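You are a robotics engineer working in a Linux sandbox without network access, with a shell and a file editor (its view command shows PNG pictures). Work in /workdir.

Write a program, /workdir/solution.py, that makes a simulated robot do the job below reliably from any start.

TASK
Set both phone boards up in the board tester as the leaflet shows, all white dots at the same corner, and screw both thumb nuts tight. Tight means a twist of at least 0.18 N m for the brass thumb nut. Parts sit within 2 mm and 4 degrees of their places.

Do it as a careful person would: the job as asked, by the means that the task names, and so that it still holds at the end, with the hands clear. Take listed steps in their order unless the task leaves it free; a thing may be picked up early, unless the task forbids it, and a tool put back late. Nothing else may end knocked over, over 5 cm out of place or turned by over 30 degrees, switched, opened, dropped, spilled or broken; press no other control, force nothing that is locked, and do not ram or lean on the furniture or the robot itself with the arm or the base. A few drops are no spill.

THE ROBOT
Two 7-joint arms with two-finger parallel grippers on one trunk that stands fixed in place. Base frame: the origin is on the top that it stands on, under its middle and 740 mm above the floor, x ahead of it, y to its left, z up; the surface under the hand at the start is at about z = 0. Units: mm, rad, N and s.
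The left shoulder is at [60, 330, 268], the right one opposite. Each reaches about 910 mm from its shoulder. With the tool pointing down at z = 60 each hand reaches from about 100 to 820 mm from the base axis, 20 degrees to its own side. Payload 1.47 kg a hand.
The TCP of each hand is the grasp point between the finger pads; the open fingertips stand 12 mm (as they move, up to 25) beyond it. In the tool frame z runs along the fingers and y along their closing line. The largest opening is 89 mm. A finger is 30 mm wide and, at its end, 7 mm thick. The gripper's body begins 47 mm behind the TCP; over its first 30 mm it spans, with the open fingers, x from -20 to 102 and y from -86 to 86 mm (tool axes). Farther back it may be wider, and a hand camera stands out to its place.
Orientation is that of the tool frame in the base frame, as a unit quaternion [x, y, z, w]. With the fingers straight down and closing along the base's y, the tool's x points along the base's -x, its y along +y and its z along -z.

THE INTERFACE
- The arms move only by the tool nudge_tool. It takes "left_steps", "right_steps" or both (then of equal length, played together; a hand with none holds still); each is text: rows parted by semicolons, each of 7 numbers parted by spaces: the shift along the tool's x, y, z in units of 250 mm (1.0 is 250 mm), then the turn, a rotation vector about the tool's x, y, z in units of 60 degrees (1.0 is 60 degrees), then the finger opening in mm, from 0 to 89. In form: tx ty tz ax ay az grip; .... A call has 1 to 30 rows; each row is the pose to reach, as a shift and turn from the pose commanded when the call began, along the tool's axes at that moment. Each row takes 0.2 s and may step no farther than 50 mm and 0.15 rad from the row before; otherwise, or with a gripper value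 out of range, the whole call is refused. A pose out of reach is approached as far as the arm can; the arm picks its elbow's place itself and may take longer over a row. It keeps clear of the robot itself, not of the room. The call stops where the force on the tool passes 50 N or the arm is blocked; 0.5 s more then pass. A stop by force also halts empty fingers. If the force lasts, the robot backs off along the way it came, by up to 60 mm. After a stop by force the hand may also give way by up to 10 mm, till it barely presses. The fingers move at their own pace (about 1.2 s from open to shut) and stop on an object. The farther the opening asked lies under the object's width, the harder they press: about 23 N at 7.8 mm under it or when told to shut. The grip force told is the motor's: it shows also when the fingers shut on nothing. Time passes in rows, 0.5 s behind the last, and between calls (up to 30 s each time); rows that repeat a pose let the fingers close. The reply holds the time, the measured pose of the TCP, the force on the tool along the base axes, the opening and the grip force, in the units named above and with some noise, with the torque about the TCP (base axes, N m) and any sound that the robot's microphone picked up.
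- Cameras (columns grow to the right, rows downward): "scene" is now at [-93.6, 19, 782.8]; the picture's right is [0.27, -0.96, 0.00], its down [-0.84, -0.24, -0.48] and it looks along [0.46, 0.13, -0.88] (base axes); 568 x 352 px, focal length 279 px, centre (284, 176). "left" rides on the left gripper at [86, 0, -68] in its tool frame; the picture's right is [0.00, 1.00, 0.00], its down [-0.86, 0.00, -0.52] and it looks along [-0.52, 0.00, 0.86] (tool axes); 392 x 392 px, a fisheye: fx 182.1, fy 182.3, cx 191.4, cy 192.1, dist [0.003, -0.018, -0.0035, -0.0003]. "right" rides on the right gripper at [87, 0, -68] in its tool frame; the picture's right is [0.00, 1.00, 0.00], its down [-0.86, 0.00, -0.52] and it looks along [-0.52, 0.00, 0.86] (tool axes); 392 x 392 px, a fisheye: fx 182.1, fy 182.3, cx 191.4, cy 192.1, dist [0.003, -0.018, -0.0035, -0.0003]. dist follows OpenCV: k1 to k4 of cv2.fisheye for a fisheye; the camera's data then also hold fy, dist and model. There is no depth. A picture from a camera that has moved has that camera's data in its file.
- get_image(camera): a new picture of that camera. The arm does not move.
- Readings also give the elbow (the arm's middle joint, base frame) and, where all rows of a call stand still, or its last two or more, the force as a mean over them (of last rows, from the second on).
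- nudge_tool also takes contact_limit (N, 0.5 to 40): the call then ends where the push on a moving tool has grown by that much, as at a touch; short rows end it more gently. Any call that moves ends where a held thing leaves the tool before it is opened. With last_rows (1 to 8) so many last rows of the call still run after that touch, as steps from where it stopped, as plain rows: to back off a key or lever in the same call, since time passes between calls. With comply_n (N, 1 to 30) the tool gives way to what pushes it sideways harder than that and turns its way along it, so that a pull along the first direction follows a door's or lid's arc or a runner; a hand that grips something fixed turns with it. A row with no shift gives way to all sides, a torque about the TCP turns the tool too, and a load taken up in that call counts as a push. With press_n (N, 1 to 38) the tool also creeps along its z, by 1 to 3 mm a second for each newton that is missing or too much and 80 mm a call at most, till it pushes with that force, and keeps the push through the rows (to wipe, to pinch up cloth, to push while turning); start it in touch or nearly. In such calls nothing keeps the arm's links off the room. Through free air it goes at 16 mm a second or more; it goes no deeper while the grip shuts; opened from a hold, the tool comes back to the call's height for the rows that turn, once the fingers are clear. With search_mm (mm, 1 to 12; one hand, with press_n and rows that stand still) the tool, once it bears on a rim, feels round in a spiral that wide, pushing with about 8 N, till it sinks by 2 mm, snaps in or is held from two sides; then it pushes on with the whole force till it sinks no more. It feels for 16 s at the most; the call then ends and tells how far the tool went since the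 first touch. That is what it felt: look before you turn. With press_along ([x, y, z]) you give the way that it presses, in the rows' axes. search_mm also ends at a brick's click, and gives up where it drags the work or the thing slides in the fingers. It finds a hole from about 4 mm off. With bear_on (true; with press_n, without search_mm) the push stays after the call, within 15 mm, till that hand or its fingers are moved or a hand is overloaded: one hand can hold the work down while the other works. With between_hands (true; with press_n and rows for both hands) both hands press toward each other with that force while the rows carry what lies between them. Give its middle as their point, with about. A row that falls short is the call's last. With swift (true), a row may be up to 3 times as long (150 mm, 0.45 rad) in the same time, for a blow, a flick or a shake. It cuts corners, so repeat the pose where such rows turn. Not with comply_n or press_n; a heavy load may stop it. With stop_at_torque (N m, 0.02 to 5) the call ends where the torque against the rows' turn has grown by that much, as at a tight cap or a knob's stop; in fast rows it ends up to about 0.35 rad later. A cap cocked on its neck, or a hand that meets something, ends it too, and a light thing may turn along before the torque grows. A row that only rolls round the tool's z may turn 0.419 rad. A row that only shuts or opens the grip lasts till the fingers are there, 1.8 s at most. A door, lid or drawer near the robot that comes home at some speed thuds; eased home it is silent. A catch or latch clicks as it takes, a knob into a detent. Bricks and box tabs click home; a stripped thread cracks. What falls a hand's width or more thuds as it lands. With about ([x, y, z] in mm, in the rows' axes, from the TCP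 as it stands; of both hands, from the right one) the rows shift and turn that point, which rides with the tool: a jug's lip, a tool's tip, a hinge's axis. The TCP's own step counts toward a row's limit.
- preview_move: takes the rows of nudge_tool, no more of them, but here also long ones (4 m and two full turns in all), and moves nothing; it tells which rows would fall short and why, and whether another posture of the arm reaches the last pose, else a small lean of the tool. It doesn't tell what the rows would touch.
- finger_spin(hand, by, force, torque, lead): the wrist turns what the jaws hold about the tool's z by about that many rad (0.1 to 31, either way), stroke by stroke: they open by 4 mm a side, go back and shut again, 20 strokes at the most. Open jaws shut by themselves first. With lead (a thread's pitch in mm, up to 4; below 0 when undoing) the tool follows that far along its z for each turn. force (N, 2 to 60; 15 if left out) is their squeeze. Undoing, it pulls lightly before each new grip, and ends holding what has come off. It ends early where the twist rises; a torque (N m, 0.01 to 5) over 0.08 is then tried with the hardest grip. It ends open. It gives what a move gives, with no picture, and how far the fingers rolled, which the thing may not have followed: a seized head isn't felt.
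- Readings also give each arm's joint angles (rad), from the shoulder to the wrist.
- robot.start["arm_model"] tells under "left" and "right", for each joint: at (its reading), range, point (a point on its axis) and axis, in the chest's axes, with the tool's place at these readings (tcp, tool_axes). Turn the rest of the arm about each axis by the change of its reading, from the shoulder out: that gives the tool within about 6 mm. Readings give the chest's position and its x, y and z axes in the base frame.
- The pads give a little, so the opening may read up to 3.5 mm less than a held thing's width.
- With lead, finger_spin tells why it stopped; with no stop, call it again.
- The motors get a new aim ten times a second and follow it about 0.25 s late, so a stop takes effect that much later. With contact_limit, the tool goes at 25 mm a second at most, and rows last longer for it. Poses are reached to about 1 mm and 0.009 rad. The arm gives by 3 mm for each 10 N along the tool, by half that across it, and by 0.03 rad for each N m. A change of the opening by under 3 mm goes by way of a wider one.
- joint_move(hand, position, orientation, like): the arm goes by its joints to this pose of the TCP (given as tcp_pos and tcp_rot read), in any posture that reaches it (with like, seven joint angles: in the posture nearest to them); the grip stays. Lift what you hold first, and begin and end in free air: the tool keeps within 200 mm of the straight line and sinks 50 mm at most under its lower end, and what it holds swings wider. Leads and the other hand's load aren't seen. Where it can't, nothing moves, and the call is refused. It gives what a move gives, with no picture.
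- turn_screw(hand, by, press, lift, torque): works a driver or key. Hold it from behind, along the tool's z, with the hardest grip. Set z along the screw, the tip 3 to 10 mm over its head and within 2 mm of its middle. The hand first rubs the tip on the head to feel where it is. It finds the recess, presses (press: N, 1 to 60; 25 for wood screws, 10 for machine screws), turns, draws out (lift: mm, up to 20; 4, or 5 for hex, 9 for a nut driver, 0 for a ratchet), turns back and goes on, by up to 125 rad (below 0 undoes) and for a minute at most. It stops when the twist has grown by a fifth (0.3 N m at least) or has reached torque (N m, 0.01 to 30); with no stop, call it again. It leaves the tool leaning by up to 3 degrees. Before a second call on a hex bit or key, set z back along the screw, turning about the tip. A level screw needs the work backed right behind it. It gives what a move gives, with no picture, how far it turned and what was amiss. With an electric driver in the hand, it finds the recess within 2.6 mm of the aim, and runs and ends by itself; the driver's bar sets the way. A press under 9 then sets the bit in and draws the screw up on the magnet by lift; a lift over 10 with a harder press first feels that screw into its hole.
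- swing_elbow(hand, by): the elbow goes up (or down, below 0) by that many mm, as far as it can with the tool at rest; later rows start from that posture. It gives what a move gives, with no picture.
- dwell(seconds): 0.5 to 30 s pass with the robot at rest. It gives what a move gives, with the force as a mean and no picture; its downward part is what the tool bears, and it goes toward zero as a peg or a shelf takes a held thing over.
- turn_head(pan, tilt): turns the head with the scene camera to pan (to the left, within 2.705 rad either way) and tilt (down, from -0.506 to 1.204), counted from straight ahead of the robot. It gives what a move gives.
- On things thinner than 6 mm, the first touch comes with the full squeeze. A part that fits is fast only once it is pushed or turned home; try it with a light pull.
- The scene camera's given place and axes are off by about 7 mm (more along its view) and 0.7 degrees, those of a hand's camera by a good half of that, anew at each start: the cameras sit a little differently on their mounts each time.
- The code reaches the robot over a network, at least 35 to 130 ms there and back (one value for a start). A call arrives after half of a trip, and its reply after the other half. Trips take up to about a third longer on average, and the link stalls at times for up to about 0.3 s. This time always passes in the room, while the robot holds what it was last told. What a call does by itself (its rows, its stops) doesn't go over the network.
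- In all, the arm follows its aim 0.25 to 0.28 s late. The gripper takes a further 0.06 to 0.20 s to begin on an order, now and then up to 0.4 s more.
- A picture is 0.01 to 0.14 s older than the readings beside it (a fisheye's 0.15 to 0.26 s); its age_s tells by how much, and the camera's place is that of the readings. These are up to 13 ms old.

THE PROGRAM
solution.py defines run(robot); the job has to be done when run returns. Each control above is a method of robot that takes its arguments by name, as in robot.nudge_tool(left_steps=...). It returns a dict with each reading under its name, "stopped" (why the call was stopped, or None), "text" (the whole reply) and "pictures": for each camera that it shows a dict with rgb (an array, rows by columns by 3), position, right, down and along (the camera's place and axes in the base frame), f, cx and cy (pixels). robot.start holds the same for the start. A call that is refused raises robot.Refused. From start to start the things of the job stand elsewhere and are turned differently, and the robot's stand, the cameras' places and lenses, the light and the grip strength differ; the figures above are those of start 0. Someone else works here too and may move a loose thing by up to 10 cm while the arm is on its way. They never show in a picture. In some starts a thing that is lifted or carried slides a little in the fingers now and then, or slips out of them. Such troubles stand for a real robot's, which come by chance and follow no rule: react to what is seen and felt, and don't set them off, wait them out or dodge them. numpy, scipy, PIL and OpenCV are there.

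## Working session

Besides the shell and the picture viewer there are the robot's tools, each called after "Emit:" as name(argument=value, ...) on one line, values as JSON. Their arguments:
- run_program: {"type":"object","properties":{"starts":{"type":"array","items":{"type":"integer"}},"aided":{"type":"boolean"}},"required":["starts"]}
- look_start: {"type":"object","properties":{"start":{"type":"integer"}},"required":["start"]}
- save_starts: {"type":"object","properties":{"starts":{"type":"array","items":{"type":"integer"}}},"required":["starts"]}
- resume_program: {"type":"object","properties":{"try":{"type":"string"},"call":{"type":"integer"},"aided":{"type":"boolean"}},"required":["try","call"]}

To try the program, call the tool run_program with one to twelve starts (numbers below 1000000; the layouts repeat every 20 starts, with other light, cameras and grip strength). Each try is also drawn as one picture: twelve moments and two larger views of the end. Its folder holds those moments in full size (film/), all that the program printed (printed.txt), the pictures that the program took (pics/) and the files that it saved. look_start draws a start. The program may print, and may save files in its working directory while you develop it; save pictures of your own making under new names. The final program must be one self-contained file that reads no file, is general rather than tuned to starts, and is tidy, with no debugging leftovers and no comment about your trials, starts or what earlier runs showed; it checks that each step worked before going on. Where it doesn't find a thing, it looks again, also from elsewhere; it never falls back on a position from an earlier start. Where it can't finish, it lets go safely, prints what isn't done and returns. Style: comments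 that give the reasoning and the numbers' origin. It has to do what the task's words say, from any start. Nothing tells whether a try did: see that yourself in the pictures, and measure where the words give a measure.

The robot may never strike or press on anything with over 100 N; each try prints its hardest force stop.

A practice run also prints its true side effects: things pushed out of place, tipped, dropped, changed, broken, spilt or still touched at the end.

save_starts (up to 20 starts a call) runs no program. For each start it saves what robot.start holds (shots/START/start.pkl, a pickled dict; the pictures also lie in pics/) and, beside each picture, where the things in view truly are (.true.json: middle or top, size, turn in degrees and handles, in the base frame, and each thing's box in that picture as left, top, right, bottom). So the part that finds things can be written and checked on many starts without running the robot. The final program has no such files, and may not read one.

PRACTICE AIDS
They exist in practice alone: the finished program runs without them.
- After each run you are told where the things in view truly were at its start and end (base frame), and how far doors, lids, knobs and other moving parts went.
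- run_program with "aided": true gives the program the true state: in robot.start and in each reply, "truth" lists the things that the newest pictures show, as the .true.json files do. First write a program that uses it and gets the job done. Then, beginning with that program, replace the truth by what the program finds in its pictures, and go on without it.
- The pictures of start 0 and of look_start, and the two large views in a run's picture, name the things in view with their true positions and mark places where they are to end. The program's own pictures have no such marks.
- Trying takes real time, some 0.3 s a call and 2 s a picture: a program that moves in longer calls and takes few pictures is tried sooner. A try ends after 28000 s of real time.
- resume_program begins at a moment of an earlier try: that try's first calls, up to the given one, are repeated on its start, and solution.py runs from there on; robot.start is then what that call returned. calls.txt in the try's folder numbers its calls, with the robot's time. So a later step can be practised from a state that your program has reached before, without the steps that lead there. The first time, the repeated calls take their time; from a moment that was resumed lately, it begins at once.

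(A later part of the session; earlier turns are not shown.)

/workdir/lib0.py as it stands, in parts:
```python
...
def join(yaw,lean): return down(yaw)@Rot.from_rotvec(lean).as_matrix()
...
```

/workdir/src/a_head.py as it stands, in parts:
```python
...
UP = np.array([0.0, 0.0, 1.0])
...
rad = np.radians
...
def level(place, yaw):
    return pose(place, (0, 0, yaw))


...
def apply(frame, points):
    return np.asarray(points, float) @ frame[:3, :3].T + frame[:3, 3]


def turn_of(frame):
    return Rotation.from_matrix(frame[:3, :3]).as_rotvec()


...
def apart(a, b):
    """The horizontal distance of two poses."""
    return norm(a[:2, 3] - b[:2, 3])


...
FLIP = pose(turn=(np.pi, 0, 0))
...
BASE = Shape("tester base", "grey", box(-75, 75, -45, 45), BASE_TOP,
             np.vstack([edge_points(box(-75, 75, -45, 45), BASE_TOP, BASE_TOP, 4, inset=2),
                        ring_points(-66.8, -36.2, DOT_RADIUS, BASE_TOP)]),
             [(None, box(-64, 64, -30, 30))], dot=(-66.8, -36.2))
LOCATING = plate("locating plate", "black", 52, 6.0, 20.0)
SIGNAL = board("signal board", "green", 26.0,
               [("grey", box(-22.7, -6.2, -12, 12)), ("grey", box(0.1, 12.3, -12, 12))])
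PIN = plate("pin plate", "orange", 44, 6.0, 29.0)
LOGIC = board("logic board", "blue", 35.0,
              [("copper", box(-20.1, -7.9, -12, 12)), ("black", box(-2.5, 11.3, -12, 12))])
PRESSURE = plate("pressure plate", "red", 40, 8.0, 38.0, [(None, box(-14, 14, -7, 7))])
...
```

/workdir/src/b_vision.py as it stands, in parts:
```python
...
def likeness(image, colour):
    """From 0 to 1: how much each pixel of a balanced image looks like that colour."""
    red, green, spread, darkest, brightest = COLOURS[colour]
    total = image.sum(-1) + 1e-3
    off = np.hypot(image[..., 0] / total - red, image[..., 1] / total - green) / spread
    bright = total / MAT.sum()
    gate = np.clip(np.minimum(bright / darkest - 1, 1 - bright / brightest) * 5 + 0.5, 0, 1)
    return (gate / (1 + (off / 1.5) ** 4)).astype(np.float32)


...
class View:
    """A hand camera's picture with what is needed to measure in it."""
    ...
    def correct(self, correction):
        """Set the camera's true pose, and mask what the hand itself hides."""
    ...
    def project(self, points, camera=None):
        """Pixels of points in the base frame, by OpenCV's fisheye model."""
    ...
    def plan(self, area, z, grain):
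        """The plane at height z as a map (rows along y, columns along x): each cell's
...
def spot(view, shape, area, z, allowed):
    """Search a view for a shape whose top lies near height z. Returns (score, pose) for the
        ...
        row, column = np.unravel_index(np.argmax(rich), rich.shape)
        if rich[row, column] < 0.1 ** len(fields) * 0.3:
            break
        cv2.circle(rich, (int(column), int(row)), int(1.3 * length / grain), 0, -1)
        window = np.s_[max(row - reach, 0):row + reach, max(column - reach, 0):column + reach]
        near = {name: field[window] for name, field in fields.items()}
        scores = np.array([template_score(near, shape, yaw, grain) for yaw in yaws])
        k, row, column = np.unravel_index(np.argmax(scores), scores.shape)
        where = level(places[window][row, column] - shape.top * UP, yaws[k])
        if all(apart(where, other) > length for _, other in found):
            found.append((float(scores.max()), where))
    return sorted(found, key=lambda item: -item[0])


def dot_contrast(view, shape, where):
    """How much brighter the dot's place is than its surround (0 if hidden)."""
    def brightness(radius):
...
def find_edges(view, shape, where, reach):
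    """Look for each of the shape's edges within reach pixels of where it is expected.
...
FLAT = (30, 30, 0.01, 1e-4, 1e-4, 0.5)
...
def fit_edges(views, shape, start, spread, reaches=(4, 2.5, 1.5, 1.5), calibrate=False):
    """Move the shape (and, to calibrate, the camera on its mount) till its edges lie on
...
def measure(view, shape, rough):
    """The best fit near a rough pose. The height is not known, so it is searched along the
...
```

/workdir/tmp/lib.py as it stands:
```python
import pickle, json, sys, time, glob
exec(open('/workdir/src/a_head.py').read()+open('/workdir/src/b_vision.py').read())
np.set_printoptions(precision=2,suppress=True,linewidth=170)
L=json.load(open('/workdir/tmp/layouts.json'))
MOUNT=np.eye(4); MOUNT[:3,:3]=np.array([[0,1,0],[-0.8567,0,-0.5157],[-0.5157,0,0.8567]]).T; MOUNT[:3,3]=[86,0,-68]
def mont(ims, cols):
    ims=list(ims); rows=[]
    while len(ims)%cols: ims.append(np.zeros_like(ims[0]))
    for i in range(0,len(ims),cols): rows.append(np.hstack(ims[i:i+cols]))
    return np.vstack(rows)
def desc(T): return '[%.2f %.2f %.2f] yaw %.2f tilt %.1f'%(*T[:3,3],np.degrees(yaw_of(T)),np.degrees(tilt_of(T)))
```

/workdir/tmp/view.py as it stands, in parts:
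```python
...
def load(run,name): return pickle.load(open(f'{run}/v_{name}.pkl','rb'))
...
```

View /workdir/start0/pics/000_scene.png

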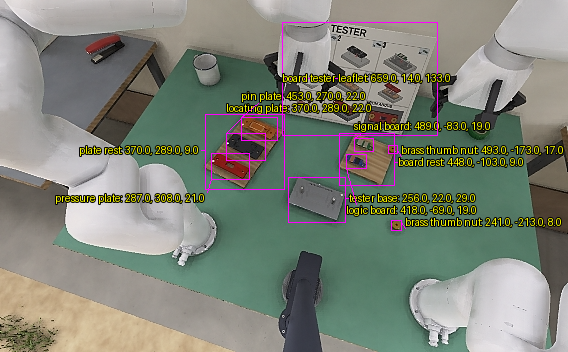

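```bash
cd /workdir; cat tmp/view.py; cat body.py; python3 -c "
import json
L=json.load(open('tmp/layouts.json'))
for k,v in L['0'].items(): print(k,v)
"; cat shots/0/pics/000_left.true.json | head -c 2500; ls runs/004_start0 runs/002_start0
```

```text
import pickle, cv2, numpy as np, sys
def load(run,name): return pickle.load(open(f'{run}/v_{name}.pkl','rb'))
def undist(p,f=500,size=900,flip=True):
    K=np.array([[p['f'],0,p['cx']],[0,p['fy'],p['cy']],[0,0,1]]); 
    P=np.array([[f,0,size/2],[0,f,size/2],[0,0,1]])
    m1,m2=cv2.fisheye.initUndistortRectifyMap(K,np.array(p['dist']),np.eye(3),P,(size,size),cv2.CV_32FC1)
    im=cv2.remap(p['rgb'][...,::-1].copy(),m1,m2,cv2.INTER_CUBIC)
    return im[::-1,::-1].copy() if flip else im
def mont(ims, cols):
    ims=list(ims); rows=[]
    while len(ims)%cols: ims.append(np.zeros_like(ims[0]))
    for i in range(0,len(ims),cols): rows.append(np.hstack(ims[i:i+cols]))
    return np.vstack(rows)
def project(p,P):
    P=np.asarray(P,float)-np.array(p['position'])
    x=P@np.array(p['right']); y=P@np.array(p['down']); z=P@np.array(p['along'])
    if 'dist' not in p: return np.stack([p['cx']+p['f']*x/z,p['cy']+p['f']*y/z],-1)
    r=np.hypot(x,y)+1e-9; t=np.arctan2(r,z); k=p['dist']
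    td=t*(1+k[0]*t**2+k[1]*t**4+k[2]*t**6+k[3]*t**8)
    return np.stack([p['cx']+p['f']*td*x/r,p['cy']+p['fy']*td*y/r],-1)
def ortho(p,c,yaw,w,h,s):
    u=(np.arange(int(w*s))+.5)/s-w/2; v=h/2-(np.arange(int(h*s))+.5)/s
    U,V=np.meshgrid(u,v); cs,sn=np.cos(yaw),np.sin(yaw)
    P=np.stack([c[0]+cs*U-sn*V,c[1]+sn*U+cs*V,np.full_like(U,c[2])],-1)
    m=project(p,P).astype(np.float32)
    return cv2.remap(p['rgb'][...,::-1].copy(),m[...,0],m[...,1],cv2.INTER_CUBIC)
L={"0": {"tester base": [256.0, 22.0, 29.0, 85.0], "locating plate": [370.0, 289.0, 22.0, -103.0], "signal board": [489.0, -83.0, 19.0, -101.0], "pin plate": [453.0, 270.0, 22.0, -103.0], "logic board": [418.0, -69.0, 19.0, -101.0], "pressure plate": [287.0, 308.0, 21.0, -103.0], "nut0": [241.0, -213.0, 8.0, -54.0], "nut1": [493.0, -173.0, 17.0, -91.0], "board rest": [448.0, -103.0, 9.0, -101.0], "plate rest": [370.0, 289.0, 9.0, -103.0], "board tester leaflet": [659.0, 14.0, 133.0, -88.0]}, "1": {"tester base": [305.0, 63.0, 29.0, -82.0], "locating plate": [334.0, 304.0, 22.0, -95.0], "signal board": [427.0, -123.0, 19.0, -98.0], "pin plate": [419.0, 296.0, 22.0, -95.0], "logic board": [356.0, -114.0, 19.0, -98.0], "pressure plate": [249.0, 312.0, 21.0, -95.0], "nut0": [158.0, -149.0, 8.0, -84.0], "nut1": [437.0, -215.0, 17.0, 73.0], "board tester leaflet": [589.0, -7.0, 133.0, -89.0], "board rest": [388.0, -146.0, 9.0, -98.0], "plate rest": [334.0, 304.0, 9.0, -95.0]}, "2": {"tester base": [133.0, 95.0, 29.0, 92.0], "locating plate": [325.0, 362.0, 22.0, -73.0], "signal board": [348.0, 65.0, 19.0, -89.0], "pin plate": [406.0, 387.0, 22.0, -73.0], "logic board": [276.0, 63.0, 19.0, -89.0], "pressure plate": [244.0, 336.0, 21.0, -73.0], "nut0": [388.0, -199.0, 8.0, 35.0], "nut1": [463.0, -48.0, 8.0, -25.0], "board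 tester leaflet": [609.0, 150.0, 133.0, -90.0], "plate rest": [325.0, 362.0, 9.0, -73.0], "board rest": [312.0, 36.0, 9.0, -89.0]}, "3": {"tester base": [267.0, 104.0, 29.0, -160.0], "locating plate": [347.0, 304.0, 22.0, -106.0], "signal board": [359.0, -56.0, 19.0, -82.0], "pin plate": [429.0, 281.0, 22.0, -106.0], "logic board": [288.0, -66.0, 19.0, -82.0], "pressure plate": [265.0, 327.0, 21.0, -106.0], "nut0": [340.0, -150.0, 17.0, -162.0], "nut1": [493.0, -182.0, 8.0, 103.0], "board rest": [328.0, -89.0, 9.0, -82.0], "board tester leaflet": [633.0, 71.0, 133.0, -93.0], "plate rest": [347.0, 304.0, 9.0, -106.0]}, "4": {"tester base": [400.0, 205.0, 29.0, -5.0], "locating plate": [402.0, 369.0, 22.0, -100.0], "signal board": [294.0, 88.0, 19.0, -88.0], "pin plate": [486.0, 355.0, 22.0, -100.0], "logic board": [222.0, 86.0, 19.0, -88.0], "pressure plate": [318.0, 383.0, 21.0, -100.0], "nut0": [416.0, -96.0, 8.0, 134.0], "nut1": [488.0, -4.0, 8.0, -38.0], "plate rest": [402.0, 369.0, 9.0, -100.0], "board tester leaflet": [665.0, 200.0, 133.0, -91.0], "insulating tape": [660.0, -300.0, 10.0, -90.0], "board rest": [259.0, 59.0, 9.0, -88.0]}, "5": {"tester base": [398.0, 79.0, 29.0, 173.0], "locating plate": [409.0, 235.0, 22.0, -95.0], "signal board": [464.0, -45.0, 19.0, -65.0], "pin plate": [494.0, 228.0, 22.0, -95.0], "logic board": [398.0, -76.0, 19.0, -65.0], "pressure plate": [325.0, 243.0, 21.0, -95.0], "nut0": [205.0, -55.0, 8.0, -102.0], "nut1": [533.0, -56.0, 13.0, 108.0], "board rest": [443.0, -86.0, 9.0, -65.0], "plate rest": [409.0, 235.0, 9.0, -95.0], "board tester leaflet": [658.0, 35.0, 133.0, -89.0], "insulating tape": [660.0, -400.0, 10.0, -90.0]}, "6": {"tester base": [330.0, 229.0, 29.0, -13.0], "locating plate": [308.0, 430.0, 22.0, -68.0], "signal board":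 [283.0, 100.0, 19.0, -78.0], "pin plate": [387.0, 461.0, 22.0, -68.0], "logic board": [213.0, 85.0, 19.0, -78.0], "pressure plate": [229.0, 399.0, 21.0, -68.0], "nut0": [310.0, -146.0, 8.0, -64.0], "nut1": [460.0, -102.0, 8.0, -129.0], "plate rest": [308.0, 430.0, 9.0, -68.0], "board rest": [254.0, 65.0, 9.0, -78.0], "board tester leaflet": [644.0, 93.0, 133.0, -90.0], "enamel mug": [650.0, 700.0, 40.0, 60.0]}, "7": {"tester base": [416.0, 72.0, 29.0, -21.0], "locating plate": [258.0, 283.0, 22.0, -101.0], "signal board": [386.0, -67.0, 19.0, -76.0], "pin plate": [342.0, 267.0, 22.0, -101.0], "logic board": [317.0, -85.0, 19.0, -76.0], "pressure plate": [175.0, 299.0, 21.0, -101.0], "nut0": [326.0, -172.0, 17.0, 59.0], "nut1": [483.0, -89.0, 8.0, -33.0], "board rest": [358.0, -103.0, 9.0, -76.0], "board tester leaflet": [640.0, 98.0, 133.0, -88.0], "plate rest": [258.0, 283.0, 9.0, -101.0], "insulating tape": [660.0, -400.0, 10.0, -90.0]}, "8": {"tester base": [368.0, 119.0, 29.0, 21.0], "locating plate": [339.0, 413.0, 22.0, -57.0], "signal board": [309.0, -21.0, 19.0, -85.0], "pin plate": [410.0, 459.0, 22.0, -57.0], "logic board": [237.0, -28.0, 19.0, -85.0], "pressure plate": [268.0, 366.0, 21.0, -57.0], "nut0": [323.0, -168.0, 8.0, 59.0], "nut1": [284.0, -119.0, 17.0, -139.0], "board tester leaflet": [599.0, 220.0, 133.0, -91.0], "board rest": [275.0, -53.0, 9.0, -85.0], "plate rest": [339.0, 413.0, 9.0, -57.0]}, "9": {"tester base": [334.0, 159.0, 29.0, -15.0], "locating plate": [339.0, 348.0, 22.0, -98.0], "signal board": [406.0, -4.0, 19.0, -100.0], "pin plate": [423.0, 337.0, 22.0, -98.0], "logic board": [335.0, 9.0, 19.0, -100.0], "pressure plate": [255.0, 360.0, 21.0, -98.0], "nut0": [242.0, -139.0, 8.0, 29.0], "nut1": [469.0, -148.0, 8.0, 112.0], "board rest":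 [366.0, -25.0, 9.0, -100.0], "board tester leaflet": [628.0, 66.0, 133.0, -83.0], "plate rest": [339.0, 348.0, 9.0, -98.0]}, "10": {"tester base": [374.0, 99.0, 29.0, 151.0], "locating plate": [389.0, 349.0, 22.0, -84.0], "signal board": [445.0, -91.0, 19.0, -95.0], "pin plate": [474.0, 358.0, 22.0, -84.0], "logic board": [374.0, -85.0, 19.0, -95.0], "pressure plate": [305.0, 340.0, 21.0, -84.0], "nut0": [381.0, -180.0, 17.0, 134.0], "nut1": [439.0, -161.0, 17.0, -95.0], "board rest": [407.0, -116.0, 9.0, -95.0], "board tester leaflet": [604.0, 7.0, 133.0, -90.0], "plate rest": [389.0, 349.0, 9.0, -84.0], "insulating tape": [660.0, -400.0, 10.0, -90.0]}, "11": {"tester base": [438.0, 242.0, 29.0, 123.0], "locating plate": [402.0, 453.0, 22.0, -86.0], "signal board": [381.0, 68.0, 19.0, -89.0], "pin plate": [487.0, 458.0, 22.0, -86.0], "logic board": [309.0, 67.0, 19.0, -89.0], "pressure plate": [317.0, 447.0, 21.0, -86.0], "nut0": [243.0, -139.0, 8.0, 121.0], "nut1": [486.0, -16.0, 8.0, 90.0], "plate rest": [402.0, 453.0, 9.0, -86.0], "board rest": [345.0, 40.0, 9.0, -89.0], "board tester leaflet": [657.0, 172.0, 133.0, -89.0], "enamel mug": [650.0, 700.0, 40.0, 60.0]}, "12": {"tester base": [287.0, 131.0, 29.0, 37.0], "locating plate": [350.0, 369.0, 22.0, -94.0], "signal board": [350.0, -75.0, 19.0, -110.0], "pin plate": [435.0, 363.0, 22.0, -94.0], "logic board": [283.0, -50.0, 19.0, -110.0], "pressure plate": [266.0, 376.0, 21.0, -94.0], "nut0": [283.0, -131.0, 17.0, -54.0], "nut1": [468.0, -96.0, 8.0, 45.0], "board rest": [307.0, -89.0, 9.0, -110.0], "board tester leaflet": [600.0, 162.0, 133.0, -91.0], "insulating tape": [610.0, -350.0, 10.0, -90.0], "plate rest": [350.0, 369.0, 9.0, -94.0]}, "13": {"tester base": [352.0, 2.0, 29.0, -19.0], "locating plate": [338.0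, 207.0, 22.0, -67.0], "signal board": [421.0, -143.0, 19.0, -82.0], "pin plate": [416.0, 241.0, 22.0, -67.0], "logic board": [350.0, -152.0, 19.0, -82.0], "pressure plate": [260.0, 174.0, 21.0, -67.0], "nut0": [153.0, -44.0, 8.0, -29.0], "nut1": [461.0, -221.0, 17.0, 156.0], "plate rest": [338.0, 207.0, 9.0, -67.0], "board tester leaflet": [623.0, -25.0, 133.0, -93.0], "board rest": [389.0, -175.0, 9.0, -82.0], "insulating tape": [660.0, -450.0, 10.0, -90.0]}, "14": {"tester base": [301.0, 193.0, 29.0, -142.0], "locating plate": [353.0, 402.0, 22.0, -102.0], "signal board": [326.0, -3.0, 19.0, -105.0], "pin plate": [437.0, 385.0, 22.0, -102.0], "logic board": [257.0, 16.0, 19.0, -105.0], "pressure plate": [270.0, 420.0, 21.0, -102.0], "nut0": [284.0, -215.0, 8.0, 50.0], "nut1": [402.0, -142.0, 8.0, 132.0], "board tester leaflet": [605.0, 155.0, 133.0, -91.0], "board rest": [284.0, -20.0, 9.0, -105.0], "insulating tape": [610.0, -350.0, 10.0, -90.0], "plate rest": [353.0, 402.0, 9.0, -102.0]}, "15": {"tester base": [299.0, 172.0, 29.0, -88.0], "locating plate": [290.0, 372.0, 22.0, -90.0], "signal board": [320.0, -9.0, 19.0, -108.0], "pin plate": [375.0, 372.0, 22.0, -90.0], "logic board": [251.0, 13.0, 19.0, -108.0], "pressure plate": [205.0, 372.0, 21.0, -90.0], "nut0": [342.0, -158.0, 8.0, -129.0], "nut1": [343.0, -91.0, 12.0, -95.0], "board tester leaflet": [577.0, 202.0, 133.0, -80.0], "board rest": [277.0, -25.0, 9.0, -108.0], "plate rest": [290.0, 372.0, 9.0, -90.0], "insulating tape": [610.0, -350.0, 10.0, -90.0]}, "16": {"tester base": [241.0, 188.0, 29.0, 151.0], "locating plate": [302.0, 395.0, 22.0, -87.0], "signal board": [385.0, 42.0, 19.0, -85.0], "pin plate": [387.0, 400.0, 22.0, -87.0], "logic board": [313.0, 36.0, 19.0, -85.0], "pressure plate": [217.0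, 391.0, 21.0, -87.0], "nut0": [301.0, -102.0, 8.0, 37.0], "nut1": [469.0, -78.0, 8.0, 34.0], "board rest": [352.0, 11.0, 9.0, -85.0], "board tester leaflet": [586.0, 255.0, 133.0, -94.0], "plate rest": [302.0, 395.0, 9.0, -87.0]}, "17": {"tester base": [336.0, 132.0, 29.0, -118.0], "locating plate": [287.0, 378.0, 22.0, -97.0], "signal board": [362.0, -43.0, 19.0, -95.0], "pin plate": [372.0, 368.0, 22.0, -97.0], "logic board": [290.0, -36.0, 19.0, -95.0], "pressure plate": [203.0, 388.0, 21.0, -97.0], "nut0": [388.0, -151.0, 12.0, 118.0], "nut1": [405.0, -82.0, 12.0, -87.0], "board tester leaflet": [559.0, 51.0, 133.0, -95.0], "board rest": [324.0, -68.0, 9.0, -95.0], "insulating tape": [610.0, -350.0, 10.0, -90.0], "plate rest": [287.0, 378.0, 9.0, -97.0]}, "18": {"tester base": [231.0, 75.0, 29.0, -106.0], "locating plate": [412.0, 338.0, 22.0, -90.0], "signal board": [453.0, -60.0, 19.0, -91.0], "pin plate": [497.0, 338.0, 22.0, -90.0], "logic board": [381.0, -58.0, 19.0, -91.0], "pressure plate": [327.0, 338.0, 21.0, -90.0], "nut0": [198.0, -98.0, 8.0, 139.0], "nut1": [294.0, -151.0, 8.0, 115.0], "board rest": [417.0, -87.0, 9.0, -91.0], "board tester leaflet": [616.0, 24.0, 133.0, -91.0], "plate rest": [412.0, 338.0, 9.0, -90.0], "insulating tape": [660.0, -400.0, 10.0, -90.0]}, "19": {"tester base": [231.0, 166.0, 29.0, 104.0], "locating plate": [378.0, 378.0, 22.0, -72.0], "signal board": [368.0, -15.0, 19.0, -88.0], "pin plate": [459.0, 404.0, 22.0, -72.0], "logic board": [296.0, -17.0, 19.0, -88.0], "pressure plate": [297.0, 351.0, 21.0, -72.0], "nut0": [211.0, -17.0, 8.0, 64.0], "nut1": [472.0, -57.0, 8.0, -155.0], "plate rest": [378.0, 378.0, 9.0, -72.0], "board rest": [333.0, -44.0, 9.0, -88.0], "board tester leaflet": [645.0, 107.0, 133.0, -87.0], "enamel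 mug": [650.0, 650.0, 40.0, 60.0]}}
def run(robot):
    b=Bot(robot)
    s=[k for k in L if abs(L[k]['tester base'][0]-[t for t in robot.start['truth'] if t['name']=='tester base'][0]['centre'][0])<1.5 and abs(L[k]['tester base'][1]-[t for t in robot.start['truth'] if t['name']=='tester base'][0]['centre'][1])<1.5][0]
    print([t for t in robot.start['truth'] if 'nut' in t['name']])
    b.move('left',[400,350,250],down(0))
    h='right'
    def view(name,c,yaw,pitch,dist):
        R=down(yaw)@Rot.from_euler('y',31.1-pitch,degrees=True).as_matrix()
        look=R@np.array([-0.516,0,0.857])
        p=np.array(c)-look*dist-R@np.array([86,0,-68.])
        b.move(h,b.cmd[h][0]*[1,1,0]+[0,0,130])
        b.move(h,p*[1,1,0]+[0,0,130],R)
        r=b.move(h,p,R,hold=1); print(name,np.round(p),np.round(np.array(r[h+'_tcp_pos'])-p,1),r['stopped'],r[h+'_joint angles'])
        b.snap(h,name)
    b.move(h,[350,-200,280],down(np.pi/2))
    for i in (0,1):
        c=L[s]['nut%d'%i][:3]
        if s=='5' and i==0:
            view('up_0',c,np.pi/2,5,135); view('up_1',c,0,50,150); continue
        for k,(yaw,pitch) in enumerate([(-90,5),(-90,45),(180,40),(100,45),(-130,40)]):
            view('nut%d_%d'%(i,k),c,np.radians(yaw),pitch,135+(15 if pitch>15 else 0))
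    b.move(h,b.cmd[h][0]*[1,1,0]+[-30,0,200])
    b.move('right',[300,-400,250],down(0))
    if s!='17': return
    h='left'
    b.move(h,[400,330,120],down(0.))
    print(robot.swing_elbow(hand='left',by=200)['text'])
    def prev(h,p,yaw,lean,g):
        p0,R0=b.cmd[h]; rows=[]
        y0,_=split(R0)
        for pp,yy,ll in [((p0+p+[0,0,60])/2,(y0+yaw)/2,lean/2),(p+[0,0,60],yaw,lean),(p,yaw,lean)]:
            rows.append(' '.join('%.6f'%v for v in list(R0.T@(pp-p0)/250)+list(Rot.from_matrix(R0.T@join(yy,ll)).as_rotvec()/np.radians(60)))+' %.1f'%g)
        t=robot.preview_move(**{h+'_steps':';'.join(rows)})['text']
        return 'OK ' if 'every row' in t else 'alt' if 'another posture' in t else ' - '
    for s in ['7','15','17']:
        x,y,z,yaw0=L[s]['pressure plate']
        for dy in (0,180):
            yaw=np.radians(yaw0+dy); print(s,yaw0+dy,'rows: offset; columns: lean y 0,15,30,45,-15; lean x 15,30; (15,30),(30,30)')
            sg=1 if dy==0 else -1
            for off in (0,-25,-45,45):
                out=[]
                for lx,ly in [(0,0),(0,15),(0,30),(0,45),(0,-15),(15,0),(30,0),(15,30),(30,30)]:
                    lean=np.radians([-sg*lx,ly,0]); R=join(yaw,lean)
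                    tip=np.array([x+off*np.cos(yaw),y+off*np.sin(yaw),16.])
                    out.append(prev(h,tip-R[:,2]*23,yaw,lean,52))
                print('  ',off,out)
            print(np.round(join(yaw,np.radians([-sg*30,0,0]))[:,2],2),np.round(join(yaw,np.radians([0,30,0]))[:,2],2))
tester base [256.0, 22.0, 29.0, 85.0]
locating plate [370.0, 289.0, 22.0, -103.0]
signal board [489.0, -83.0, 19.0, -101.0]
pin plate [453.0, 270.0, 22.0, -103.0]
logic board [418.0, -69.0, 19.0, -101.0]
pressure plate [287.0, 308.0, 21.0, -103.0]
nut0 [241.0, -213.0, 8.0, -54.0]
nut1 [493.0, -173.0, 17.0, -91.0]
board rest [448.0, -103.0, 9.0, -101.0]
plate rest [370.0, 289.0, 9.0, -103.0]
board tester leaflet [659.0, 14.0, 133.0, -88.0]
{"time_s": 0.0, "things": [{"name": "tester base", "centre": [256.0, 22.0, 29.0], "size": [150.0, 90.0, 58.0], "yaw": 85.0, "tilt": 0, "foot_top_z": [0.0, 58.0], "box": [97, 51, 185, 110]}, {"name": "locating plate", "centre": [370.0, 289.0, 22.0], "size": [120.0, 52.0, 9.0], "yaw": -103.0, "tilt": 0, "foot_top_z": [17.0, 26.0], "box": [244, 115, 302, 156]}, {"name": "signal board", "centre": [489.0, -83.0, 19.0], "size": [62.0, 26.0, 3.0], "yaw": -101.0, "tilt": 0, "foot_top_z": [17.0, 20.0], "box": [98, 178, 122, 192]}, {"name": "pin plate", "centre": [453.0, 270.0, 22.0], "size": [120.0, 44.0, 9.0], "yaw": -103.0, "tilt": 0, "foot_top_z": [17.0, 26.0], "box": [234, 155, 286, 185]}, {"name": "logic board", "centre": [418.0, -69.0, 19.0], "size": [62.0, 26.0, 3.0], "yaw": -101.0, "tilt": 0, "foot_top_z": [17.0, 20.0], "box": [96, 149, 123, 166]}, {"name": "pressure plate", "centre": [287.0, 308.0, 21.0], "size": [120.0, 40.0, 8.0], "yaw": -103.0, "tilt": 0, "foot_top_z": [17.0, 25.0], "box": [255, 79, 315, 121]}, {"name": "brass thumb nut", "centre":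 [241.0, -213.0, 8.0], "size": [26.0, 26.0, 15.0], "yaw": -54.0, "tilt": 0, "foot_top_z": [0.0, 15.0], "box": [46, 85, 59, 101]}, {"name": "brass thumb nut", "centre": [493.0, -173.0, 17.0], "size": [26.0, 26.0, 15.0], "yaw": -91.0, "tilt": 0, "foot_top_z": [9.0, 24.0], "box": [76, 182, 85, 192]}, {"name": "board rest", "centre": [448.0, -103.0, 9.0], "size": [140.0, 150.0, 17.0], "yaw": -101.0, "tilt": 0, "foot_top_z": [0.0, 17.0], "box": [71, 129, 131, 199]}, {"name": "plate rest", "centre": [370.0, 289.0, 9.0], "size": [150.0, 250.0, 17.0], "yaw": -103.0, "tilt": 0, "foot_top_z": [0.0, 17.0], "box": [218, 65, 326, 190]}, {"name": "board tester leaflet", "centre": [659.0, 14.0, 133.0], "size": [420.0, 193.0, 265.0], "yaw": -88.0, "tilt": 0, "foot_top_z": [0.0, 265.0], "box": [66, 202, 251, 311]}]}runs/002_start0:
calls.txt
film
film.png
pics
printed.txt
solution.py
v_base.pkl
v_base2.pkl
v_leaf_00.pkl
v_leaf_01.pkl
v_leaf_02.pkl
v_leaf_10.pkl
v_leaf_11.pkl
v_leaf_12.pkl
v_leaf_20.pkl
v_leaf_21.pkl
v_leaf_22.pkl
v_leaf_all.pkl
v_loc.pkl
v_loc2.pkl
v_logic.pkl
v_logic2.pkl
v_nut.pkl
v_nut2.pkl
v_pin.pkl
v_pin2.pkl
v_press.pkl
v_press2.pkl
v_sig.pkl
v_sig2.pkl

runs/004_start0:
calls.txt
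film
film.png
pics
printed.txt
solution.py
v_base_0.pkl
v_base_1.pkl
v_base_2.pkl
v_base_3.pkl
v_base_4.pkl
v_loc_0.pkl
v_loc_1.pkl
v_loc_2.pkl
v_loc_3.pkl
v_loc_4.pkl
v_logic_0.pkl
v_logic_1.pkl
v_logic_2.pkl
v_logic_3.pkl
v_logic_4.pkl
v_pin_0.pkl
v_pin_1.pkl
v_pin_2.pkl
v_pin_3.pkl
v_pin_4.pkl
v_press_0.pkl
v_press_1.pkl
v_press_2.pkl
v_press_3.pkl
v_press_4.pkl
v_sig_0.pkl
v_sig_1.pkl
v_sig_2.pkl
v_sig_3.pkl
v_sig_4.pkl
```

```bash
cd /workdir; cat > tmp/t2.py <<'E'
from lib import *
def load(run,name): return pickle.load(open(f'{run}/v_{name}.pkl','rb'))
def overlay(v,sh,w,scale=4,size=(640,480)):
    pts,seen,across,clear=find_edges(v,sh,w,1.5)
    px=v.project(apply(w,pts)); c=v.project(apply(w,[0,0,sh.top]))
    allp=v.project(apply(w,sh.edges[:,:3])); ext=np.abs(allp-c).max(0)
    scale=min(size[0]/2/(ext[0]+8),size[1]/2/(ext[1]+8))
    M=np.array([[scale,0,size[0]/2-c[0]*scale],[0,scale,size[1]/2-c[1]*scale]])
    im=cv2.warpAffine(v.image.clip(0,255).astype(np.uint8)[...,::-1].copy(),M,size,flags=cv2.INTER_CUBIC)
    for p,s,a,cl in zip(px,seen,across,clear):
        ok=cl and abs((p-s)@a)<0.7
        cv2.circle(im,tuple(np.round(M@[*p,1]).astype(int)),1,(0,255,255) if ok else (255,0,255),-1)
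    return im
if __name__=='__main__':
    run='runs/004_start0'
    V={n:[View(load(run,f'{n}_{k}')['pic'],MOUNT,np.eye(4),89) for k in range(5)] for n in ['base','press','loc','pin','logic','sig']}
    for v in V['base']: print('tool',desc(v.tool@FLIP))
    t0=time.time()
    f=fit_edges(V['base'],BASE,level((257,23,0),rad(86)),FLAT,(8,5,3,2,1.5,1.5),calibrate=True)
    print(desc(f.where),f.quality,f.count,f.correction[:3,3],np.degrees(turn_of(f.correction)),time.time()-t0)
    C=f.correction
    ims=[]
    for n,sh in [('base',BASE),('loc',LOCATING),('pin',PIN),('press',PRESSURE),('sig',SIGNAL),('logic',LOGIC)]:
        tr=L['0'][sh.name]
        for k,v in enumerate(V[n]):
            v.correct(C); t0=time.time()
            sp=spot(v,sh,(tr[0]-120,tr[0]+120,tr[1]-120,tr[1]+120),20,lambda P:True)
            t1=time.time()
            if not sp: print(n,k,'none'); continue
            f=measure(v,sh,sp[0][1])
            print(n,k,'spot %.2f'%sp[0][0],desc(sp[0][1]),'|',desc(f.where),'q %.2f n %d'%(f.quality,f.count),'dot %.2f %.2f'%(dot_contrast(v,sh,f.where),dot_contrast(v,sh,f.where@level((0,0,0),np.pi))) if sh.dot else '',tr,'%.1f %.1f'%(t1-t0,time.time()-t1))
            if k==0: ims.append(overlay(v,sh,f.where))
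    cv2.imwrite('tmp/a.png',mont(ims,3))
E
python3 tmp/t2.py
```

```text
tool [241.80 9.58 103.09] yaw 39.91 tilt 11.0
tool [229.12 23.99 86.44] yaw -4.80 tilt 15.8
tool [257.52 40.28 102.67] yaw -94.80 tilt 10.8
tool [254.18 22.10 105.16] yaw -5.09 tilt 4.1
tool [258.62 59.50 77.78] yaw -94.72 tilt 31.0
[257.18 22.09 -0.00] yaw 84.22 tilt 0.0 0.9920255183413078 622 [ 0.07  2.51 -1.15] [-0.51 -0.19  0.32] 0.22334527969360352
base 0 spot 0.87 [256.00 22.00 0.00] yaw 84.00 tilt 0.0 | [257.19 22.19 0.33] yaw 84.20 tilt 0.0 q 0.99 n 125 dot 0.23 0.00 [256.0, 22.0, 29.0, 85.0] 0.7 0.0
base 1 spot 0.87 [258.00 22.00 0.00] yaw 84.00 tilt 0.0 | [257.21 21.92 -0.03] yaw 84.23 tilt 0.0 q 1.00 n 120 dot 0.24 0.00 [256.0, 22.0, 29.0, 85.0] 0.8 0.0
base 2 spot 0.86 [256.00 22.00 0.00] yaw 84.00 tilt 0.0 | [257.12 21.87 -0.26] yaw 84.23 tilt 0.0 q 0.98 n 124 dot 0.34 -0.00 [256.0, 22.0, 29.0, 85.0] 0.6 0.0
base 3 spot 0.87 [258.00 22.00 0.00] yaw 84.00 tilt 0.0 | [257.16 22.16 -0.06] yaw 84.17 tilt 0.0 q 1.00 n 126 dot 0.13 -0.02 [256.0, 22.0, 29.0, 85.0] 0.6 0.0
base 4 spot 0.86 [256.00 22.00 0.00] yaw 84.00 tilt 0.0 | [257.25 22.34 -0.12] yaw 84.24 tilt 0.0 q 1.00 n 126 dot 0.35 0.00 [256.0, 22.0, 29.0, 85.0] 0.6 0.0
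loc 0 spot 0.86 [370.00 287.00 14.00] yaw 76.00 tilt 0.0 | [370.99 288.80 18.36] yaw -103.18 tilt 0.0 q 0.94 n 113 dot 0.75 0.02 [370.0, 289.0, 22.0, -103.0] 0.5 0.2
loc 1 spot 0.84 [370.00 289.00 14.00] yaw 76.00 tilt 0.0 | [370.75 288.08 18.17] yaw 77.07 tilt 0.0 q 0.85 n 102 dot 0.01 0.00 [370.0, 289.0, 22.0, -103.0] 0.4 0.1
loc 2 spot 0.86 [370.00 289.00 14.00] yaw 76.00 tilt 0.0 | [370.15 288.11 18.46] yaw -103.12 tilt 0.0 q 0.96 n 115 dot 0.76 0.01 [370.0, 289.0, 22.0, -103.0] 0.5 0.1
loc 3 spot 0.85 [368.00 289.00 14.00] yaw 76.00 tilt 0.0 | [370.91 287.95 18.08] yaw -103.10 tilt 0.0 q 1.00 n 88 dot 0.73 -0.02 [370.0, 289.0, 22.0, -103.0] 0.6 0.2
loc 4 spot 0.87 [370.00 289.00 14.00] yaw 76.00 tilt 0.0 | [369.87 288.72 18.20] yaw -103.06 tilt 0.0 q 1.00 n 120 dot 0.75 0.01 [370.0, 289.0, 22.0, -103.0] 0.6 0.2
pin 0 spot 0.62 [453.00 270.00 14.00] yaw 76.00 tilt 0.0 | [453.38 270.05 18.27] yaw -103.17 tilt 0.0 q 0.99 n 113 dot 0.71 -0.06 [453.0, 270.0, 22.0, -103.0] 0.4 0.2
pin 1 spot 0.63 [453.00 272.00 14.00] yaw 76.00 tilt 0.0 | [457.99 270.64 28.70] yaw 76.81 tilt 0.0 q 0.68 n 78 dot -0.10 -0.15 [453.0, 270.0, 22.0, -103.0] 0.4 0.2
pin 2 spot 0.77 [453.00 270.00 14.00] yaw 76.00 tilt 0.0 | [452.61 269.07 18.89] yaw -103.18 tilt 0.0 q 0.97 n 111 dot 0.72 -0.10 [453.0, 270.0, 22.0, -103.0] 0.6 0.2
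pin 3 spot 0.35 [453.00 268.00 14.00] yaw 76.00 tilt 0.0 | [453.75 269.26 18.10] yaw -103.20 tilt 0.0 q 0.95 n 78 dot 0.61 0.01 [453.0, 270.0, 22.0, -103.0] 0.6 0.2
pin 4 spot 0.72 [453.00 270.00 14.00] yaw 76.00 tilt 0.0 | [452.86 269.77 18.47] yaw -103.12 tilt 0.0 q 0.96 n 109 dot 0.76 -0.01 [453.0, 270.0, 22.0, -103.0] 0.5 0.2
press 0 spot 0.88 [287.00 306.00 12.00] yaw 76.00 tilt 0.0 | [287.71 307.90 18.17] yaw -103.25 tilt 0.0 q 0.99 n 131 dot 0.78 -0.01 [287.0, 308.0, 21.0, -103.0] 0.5 0.2
press 1 spot 0.87 [287.00 306.00 12.00] yaw 76.00 tilt 0.0 | [287.26 307.13 17.89] yaw -103.17 tilt 0.0 q 1.00 n 100 dot 0.74 -0.02 [287.0, 308.0, 21.0, -103.0] 0.5 0.2
press 2 spot 0.87 [287.00 308.00 12.00] yaw 76.00 tilt 0.0 | [287.05 306.91 17.97] yaw -103.15 tilt 0.0 q 0.97 n 128 dot 0.78 -0.02 [287.0, 308.0, 21.0, -103.0] 0.5 0.2
press 3 spot 0.84 [285.00 308.00 12.00] yaw 76.00 tilt 0.0 | [288.20 307.34 18.13] yaw -103.11 tilt 0.0 q 1.00 n 100 dot 0.71 -0.02 [287.0, 308.0, 21.0, -103.0] 0.5 0.2
press 4 spot 0.86 [287.00 306.00 12.00] yaw 76.00 tilt 0.0 | [287.28 307.83 18.22] yaw -102.95 tilt 0.0 q 0.92 n 122 dot 0.83 -0.05 [287.0, 308.0, 21.0, -103.0] 0.5 0.2
sig 0 spot 0.46 [497.00 -83.00 18.40] yaw -90.00 tilt 0.0 | [493.45 -83.55 16.43] yaw -92.31 tilt 0.0 q 0.41 n 45  [489.0, -83.0, 19.0, -101.0] 0.9 0.2
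sig 1 spot 0.45 [493.00 -83.00 18.40] yaw -90.00 tilt 0.0 | [493.68 -85.08 32.81] yaw -93.46 tilt 0.0 q 0.48 n 53  [489.0, -83.0, 19.0, -101.0] 0.9 0.2
sig 2 spot 0.61 [489.00 -83.00 18.40] yaw -102.00 tilt 0.0 | [488.25 -82.70 15.38] yaw -100.09 tilt 0.0 q 0.85 n 94  [489.0, -83.0, 19.0, -101.0] 0.9 0.2
sig 3 spot 0.27 [575.00 -43.00 18.40] yaw 174.00 tilt 0.0 | [576.41 -35.98 9.74] yaw -177.29 tilt 0.0 q 0.18 n 20  [489.0, -83.0, 19.0, -101.0] 0.9 0.2
sig 4 spot 0.66 [489.00 -83.00 18.40] yaw -102.00 tilt 0.0 | [489.16 -82.98 18.29] yaw -101.65 tilt 0.0 q 0.89 n 98  [489.0, -83.0, 19.0, -101.0] 0.9 0.2
logic 0 spot 0.69 [418.00 -69.00 18.40] yaw -102.00 tilt 0.0 | [418.73 -69.07 16.44] yaw -100.94 tilt 0.0 q 0.79 n 87  [418.0, -69.0, 19.0, -101.0] 1.0 0.2
logic 1 spot 0.69 [420.00 -69.00 18.40] yaw -102.00 tilt 0.0 | [419.40 -69.05 17.61] yaw -101.82 tilt 0.0 q 0.82 n 90  [418.0, -69.0, 19.0, -101.0] 1.0 0.2
logic 2 spot 0.70 [418.00 -69.00 18.40] yaw -102.00 tilt 0.0 | [418.36 -69.54 17.50] yaw -101.02 tilt 0.0 q 0.85 n 94  [418.0, -69.0, 19.0, -101.0] 1.0 0.2
logic 3 spot 0.56 [422.00 -71.00 18.40] yaw -102.00 tilt 0.0 | [419.48 -69.69 16.83] yaw -101.27 tilt 0.0 q 0.82 n 90  [418.0, -69.0, 19.0, -101.0] 1.0 0.2
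logic 4 spot 0.71 [418.00 -71.00 18.40] yaw -102.00 tilt 0.0 | [417.97 -69.61 17.23] yaw -101.03 tilt 0.0 q 0.86 n 95  [418.0, -69.0, 19.0, -101.0] 1.0 0.2
```

View /workdir/tmp/a.png

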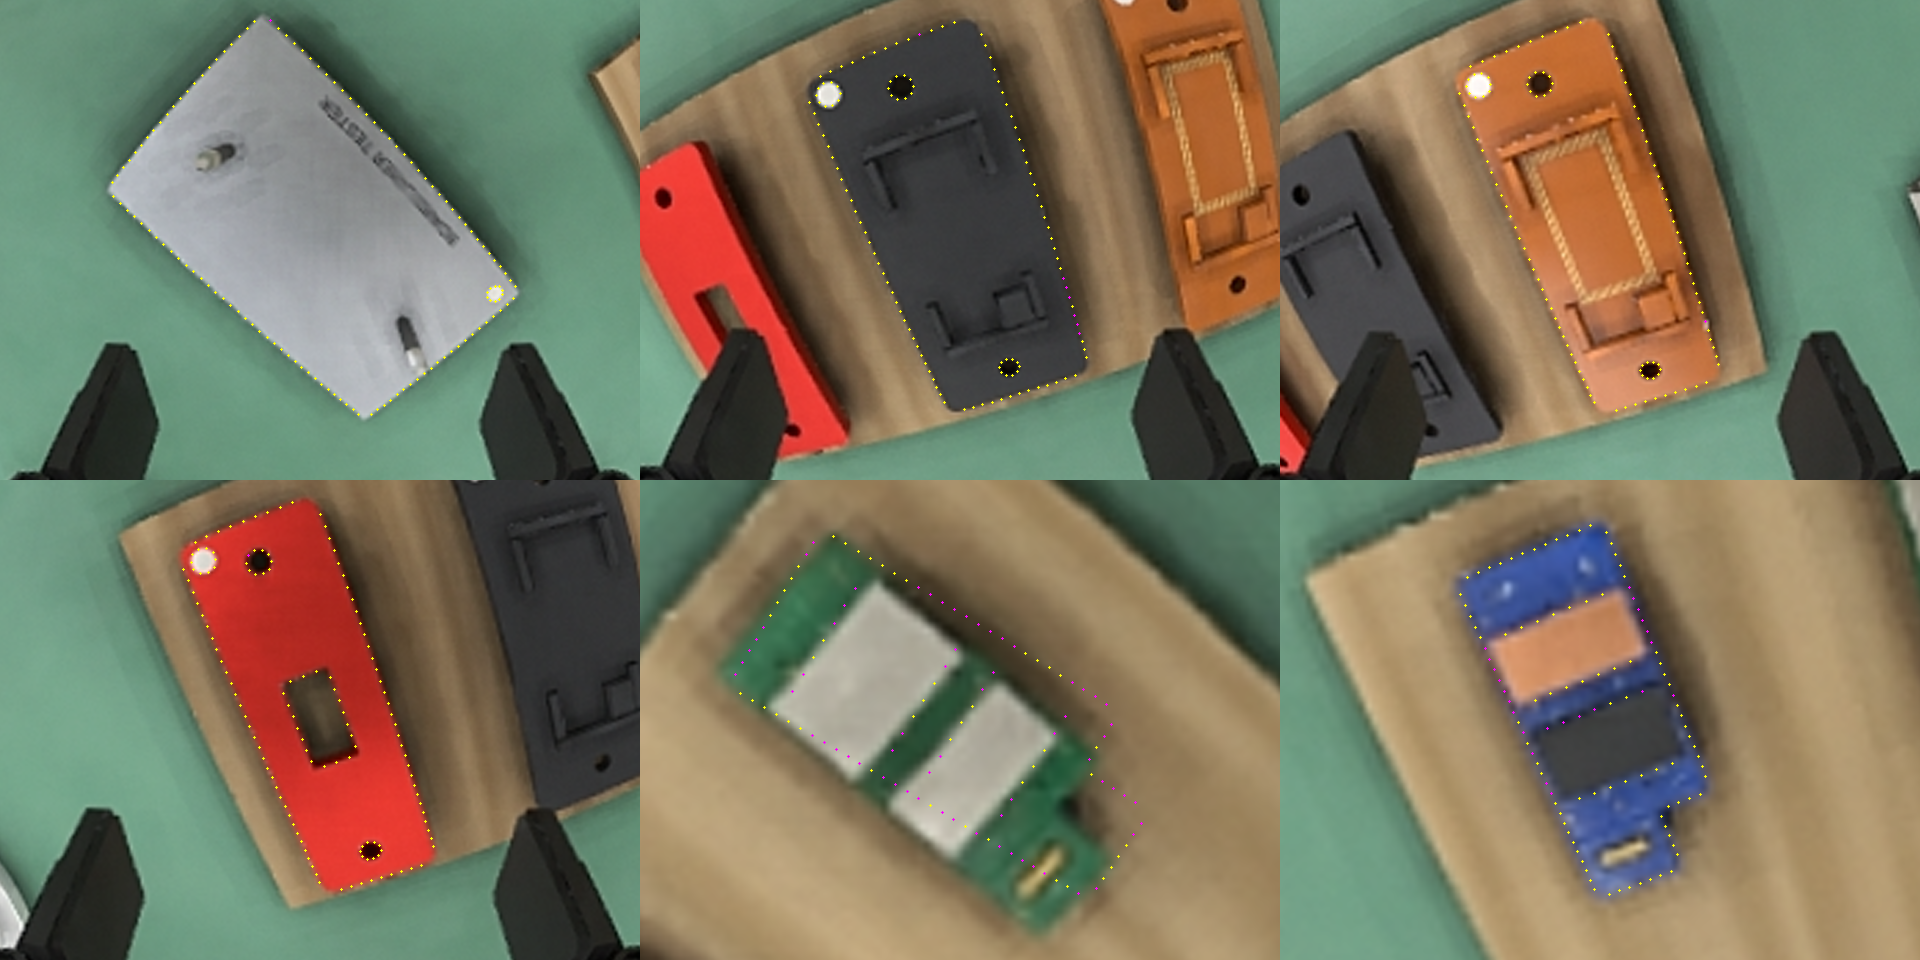

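```bash
cd /workdir; python3 - <<'E'
s=open('src/b_vision.py').read()
s=s.replace('''    return (gate / (1 + (off / 1.5) ** 4)).astype(np.float32)
''','''    like = (gate / (1 + (off / 1.5) ** 4)).astype(np.float32)
    return like * (1 - likeness(image, "mat")) if colour == "green" else like
''')
s=s.replace('''        where = level(places[window][row, column] - shape.top * UP, yaws[k])
        if all(apart(where, other) > length for _, other in found):
            found.append((float(scores.max()), where))
    return sorted(found, key=lambda item: -item[0])
''','''        found.append((float(scores.max()),
                      level(places[window][row, column] - shape.top * UP, yaws[k])))
    found.sort(key=lambda item: -item[0])
    return [(score, where) for k, (score, where) in enumerate(found)
            if all(apart(where, other) > length for _, other in found[:k])]
''')
open('src/b_vision.py','w').write(s)
E
cat > tmp/t3.py <<'E'
from lib import *
ims=[]
for s in range(20):
    d=pickle.load(open(f'shots/{s}/start.pkl','rb')); out=[]
    tr=L[str(s)]['signal board']
    for h in ['left','right']:
        v=View(d['pictures'][h],MOUNT,np.eye(4),89)
        sp=spot(v,SIGNAL,(60,560,-380,620),20,lambda P:True)
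        out.append(' '.join('%.2f%s'%(sc,'*' if np.hypot(w[0,3]-tr[0],w[1,3]-tr[1])<22 else '') for sc,w in sp))
        pl,im,seen=v.plan((tr[0]-50,tr[0]+50,tr[1]-50,tr[1]+50),20,1.0)
        g=likeness(im,'green'); k=likeness(im,'grey')
        ims.append(cv2.resize(np.hstack([im.clip(0,255)[...,::-1],np.dstack([k,g,k*0])*255*seen[...,None]]).astype(np.uint8),None,fx=1.5,fy=1.5))
    print(s,' | '.join(out))
cv2.imwrite('tmp/a.png',mont(ims,6))
E
python3 tmp/t3.py
```

```text
0 0.30* 0.12 0.09 | 0.25* 0.12 0.12
1 0.14 0.13 | 0.14 0.13
2 0.40* 0.18 0.12 0.11 | 0.30* 0.13 0.12 0.07
3 0.45* 0.13 0.10 | 0.46* 0.13 0.10
4 0.13 0.13 | 0.21 0.13
5 0.13 0.13 0.13 | 0.13 0.13
6 0.12 0.08 | 0.32* 0.13
7 0.35* 0.14 0.14 0.13 | 0.39* 0.14
8 0.13 0.13 | 0.41* 0.14 0.13
9 0.37* 0.13 | 0.43* 0.13 0.13
10 0.14 0.13 0.13 | 0.14 0.13
11 0.44* 0.13 0.13 | 0.36* 0.14 0.13
12 0.40* 0.13 | 0.36* 0.13
13 0.32* 0.13 0.13 | 0.43* 0.14 0.13
14 0.38* 0.13 0.08 | 0.43* 0.12 0.11 0.11
15 0.40* 0.13 0.12 0.06 | 0.24* 0.15 0.11 0.11
16 0.24* 0.11 0.10 | 0.40* 0.20 0.11
17 0.48* 0.13 0.11 0.09 | 0.47* 0.13
18 0.33* 0.10 | 0.25* 0.12 0.11
19 0.16 0.11 0.10 0.10 | 0.55* 0.12 0.09 0.09
```

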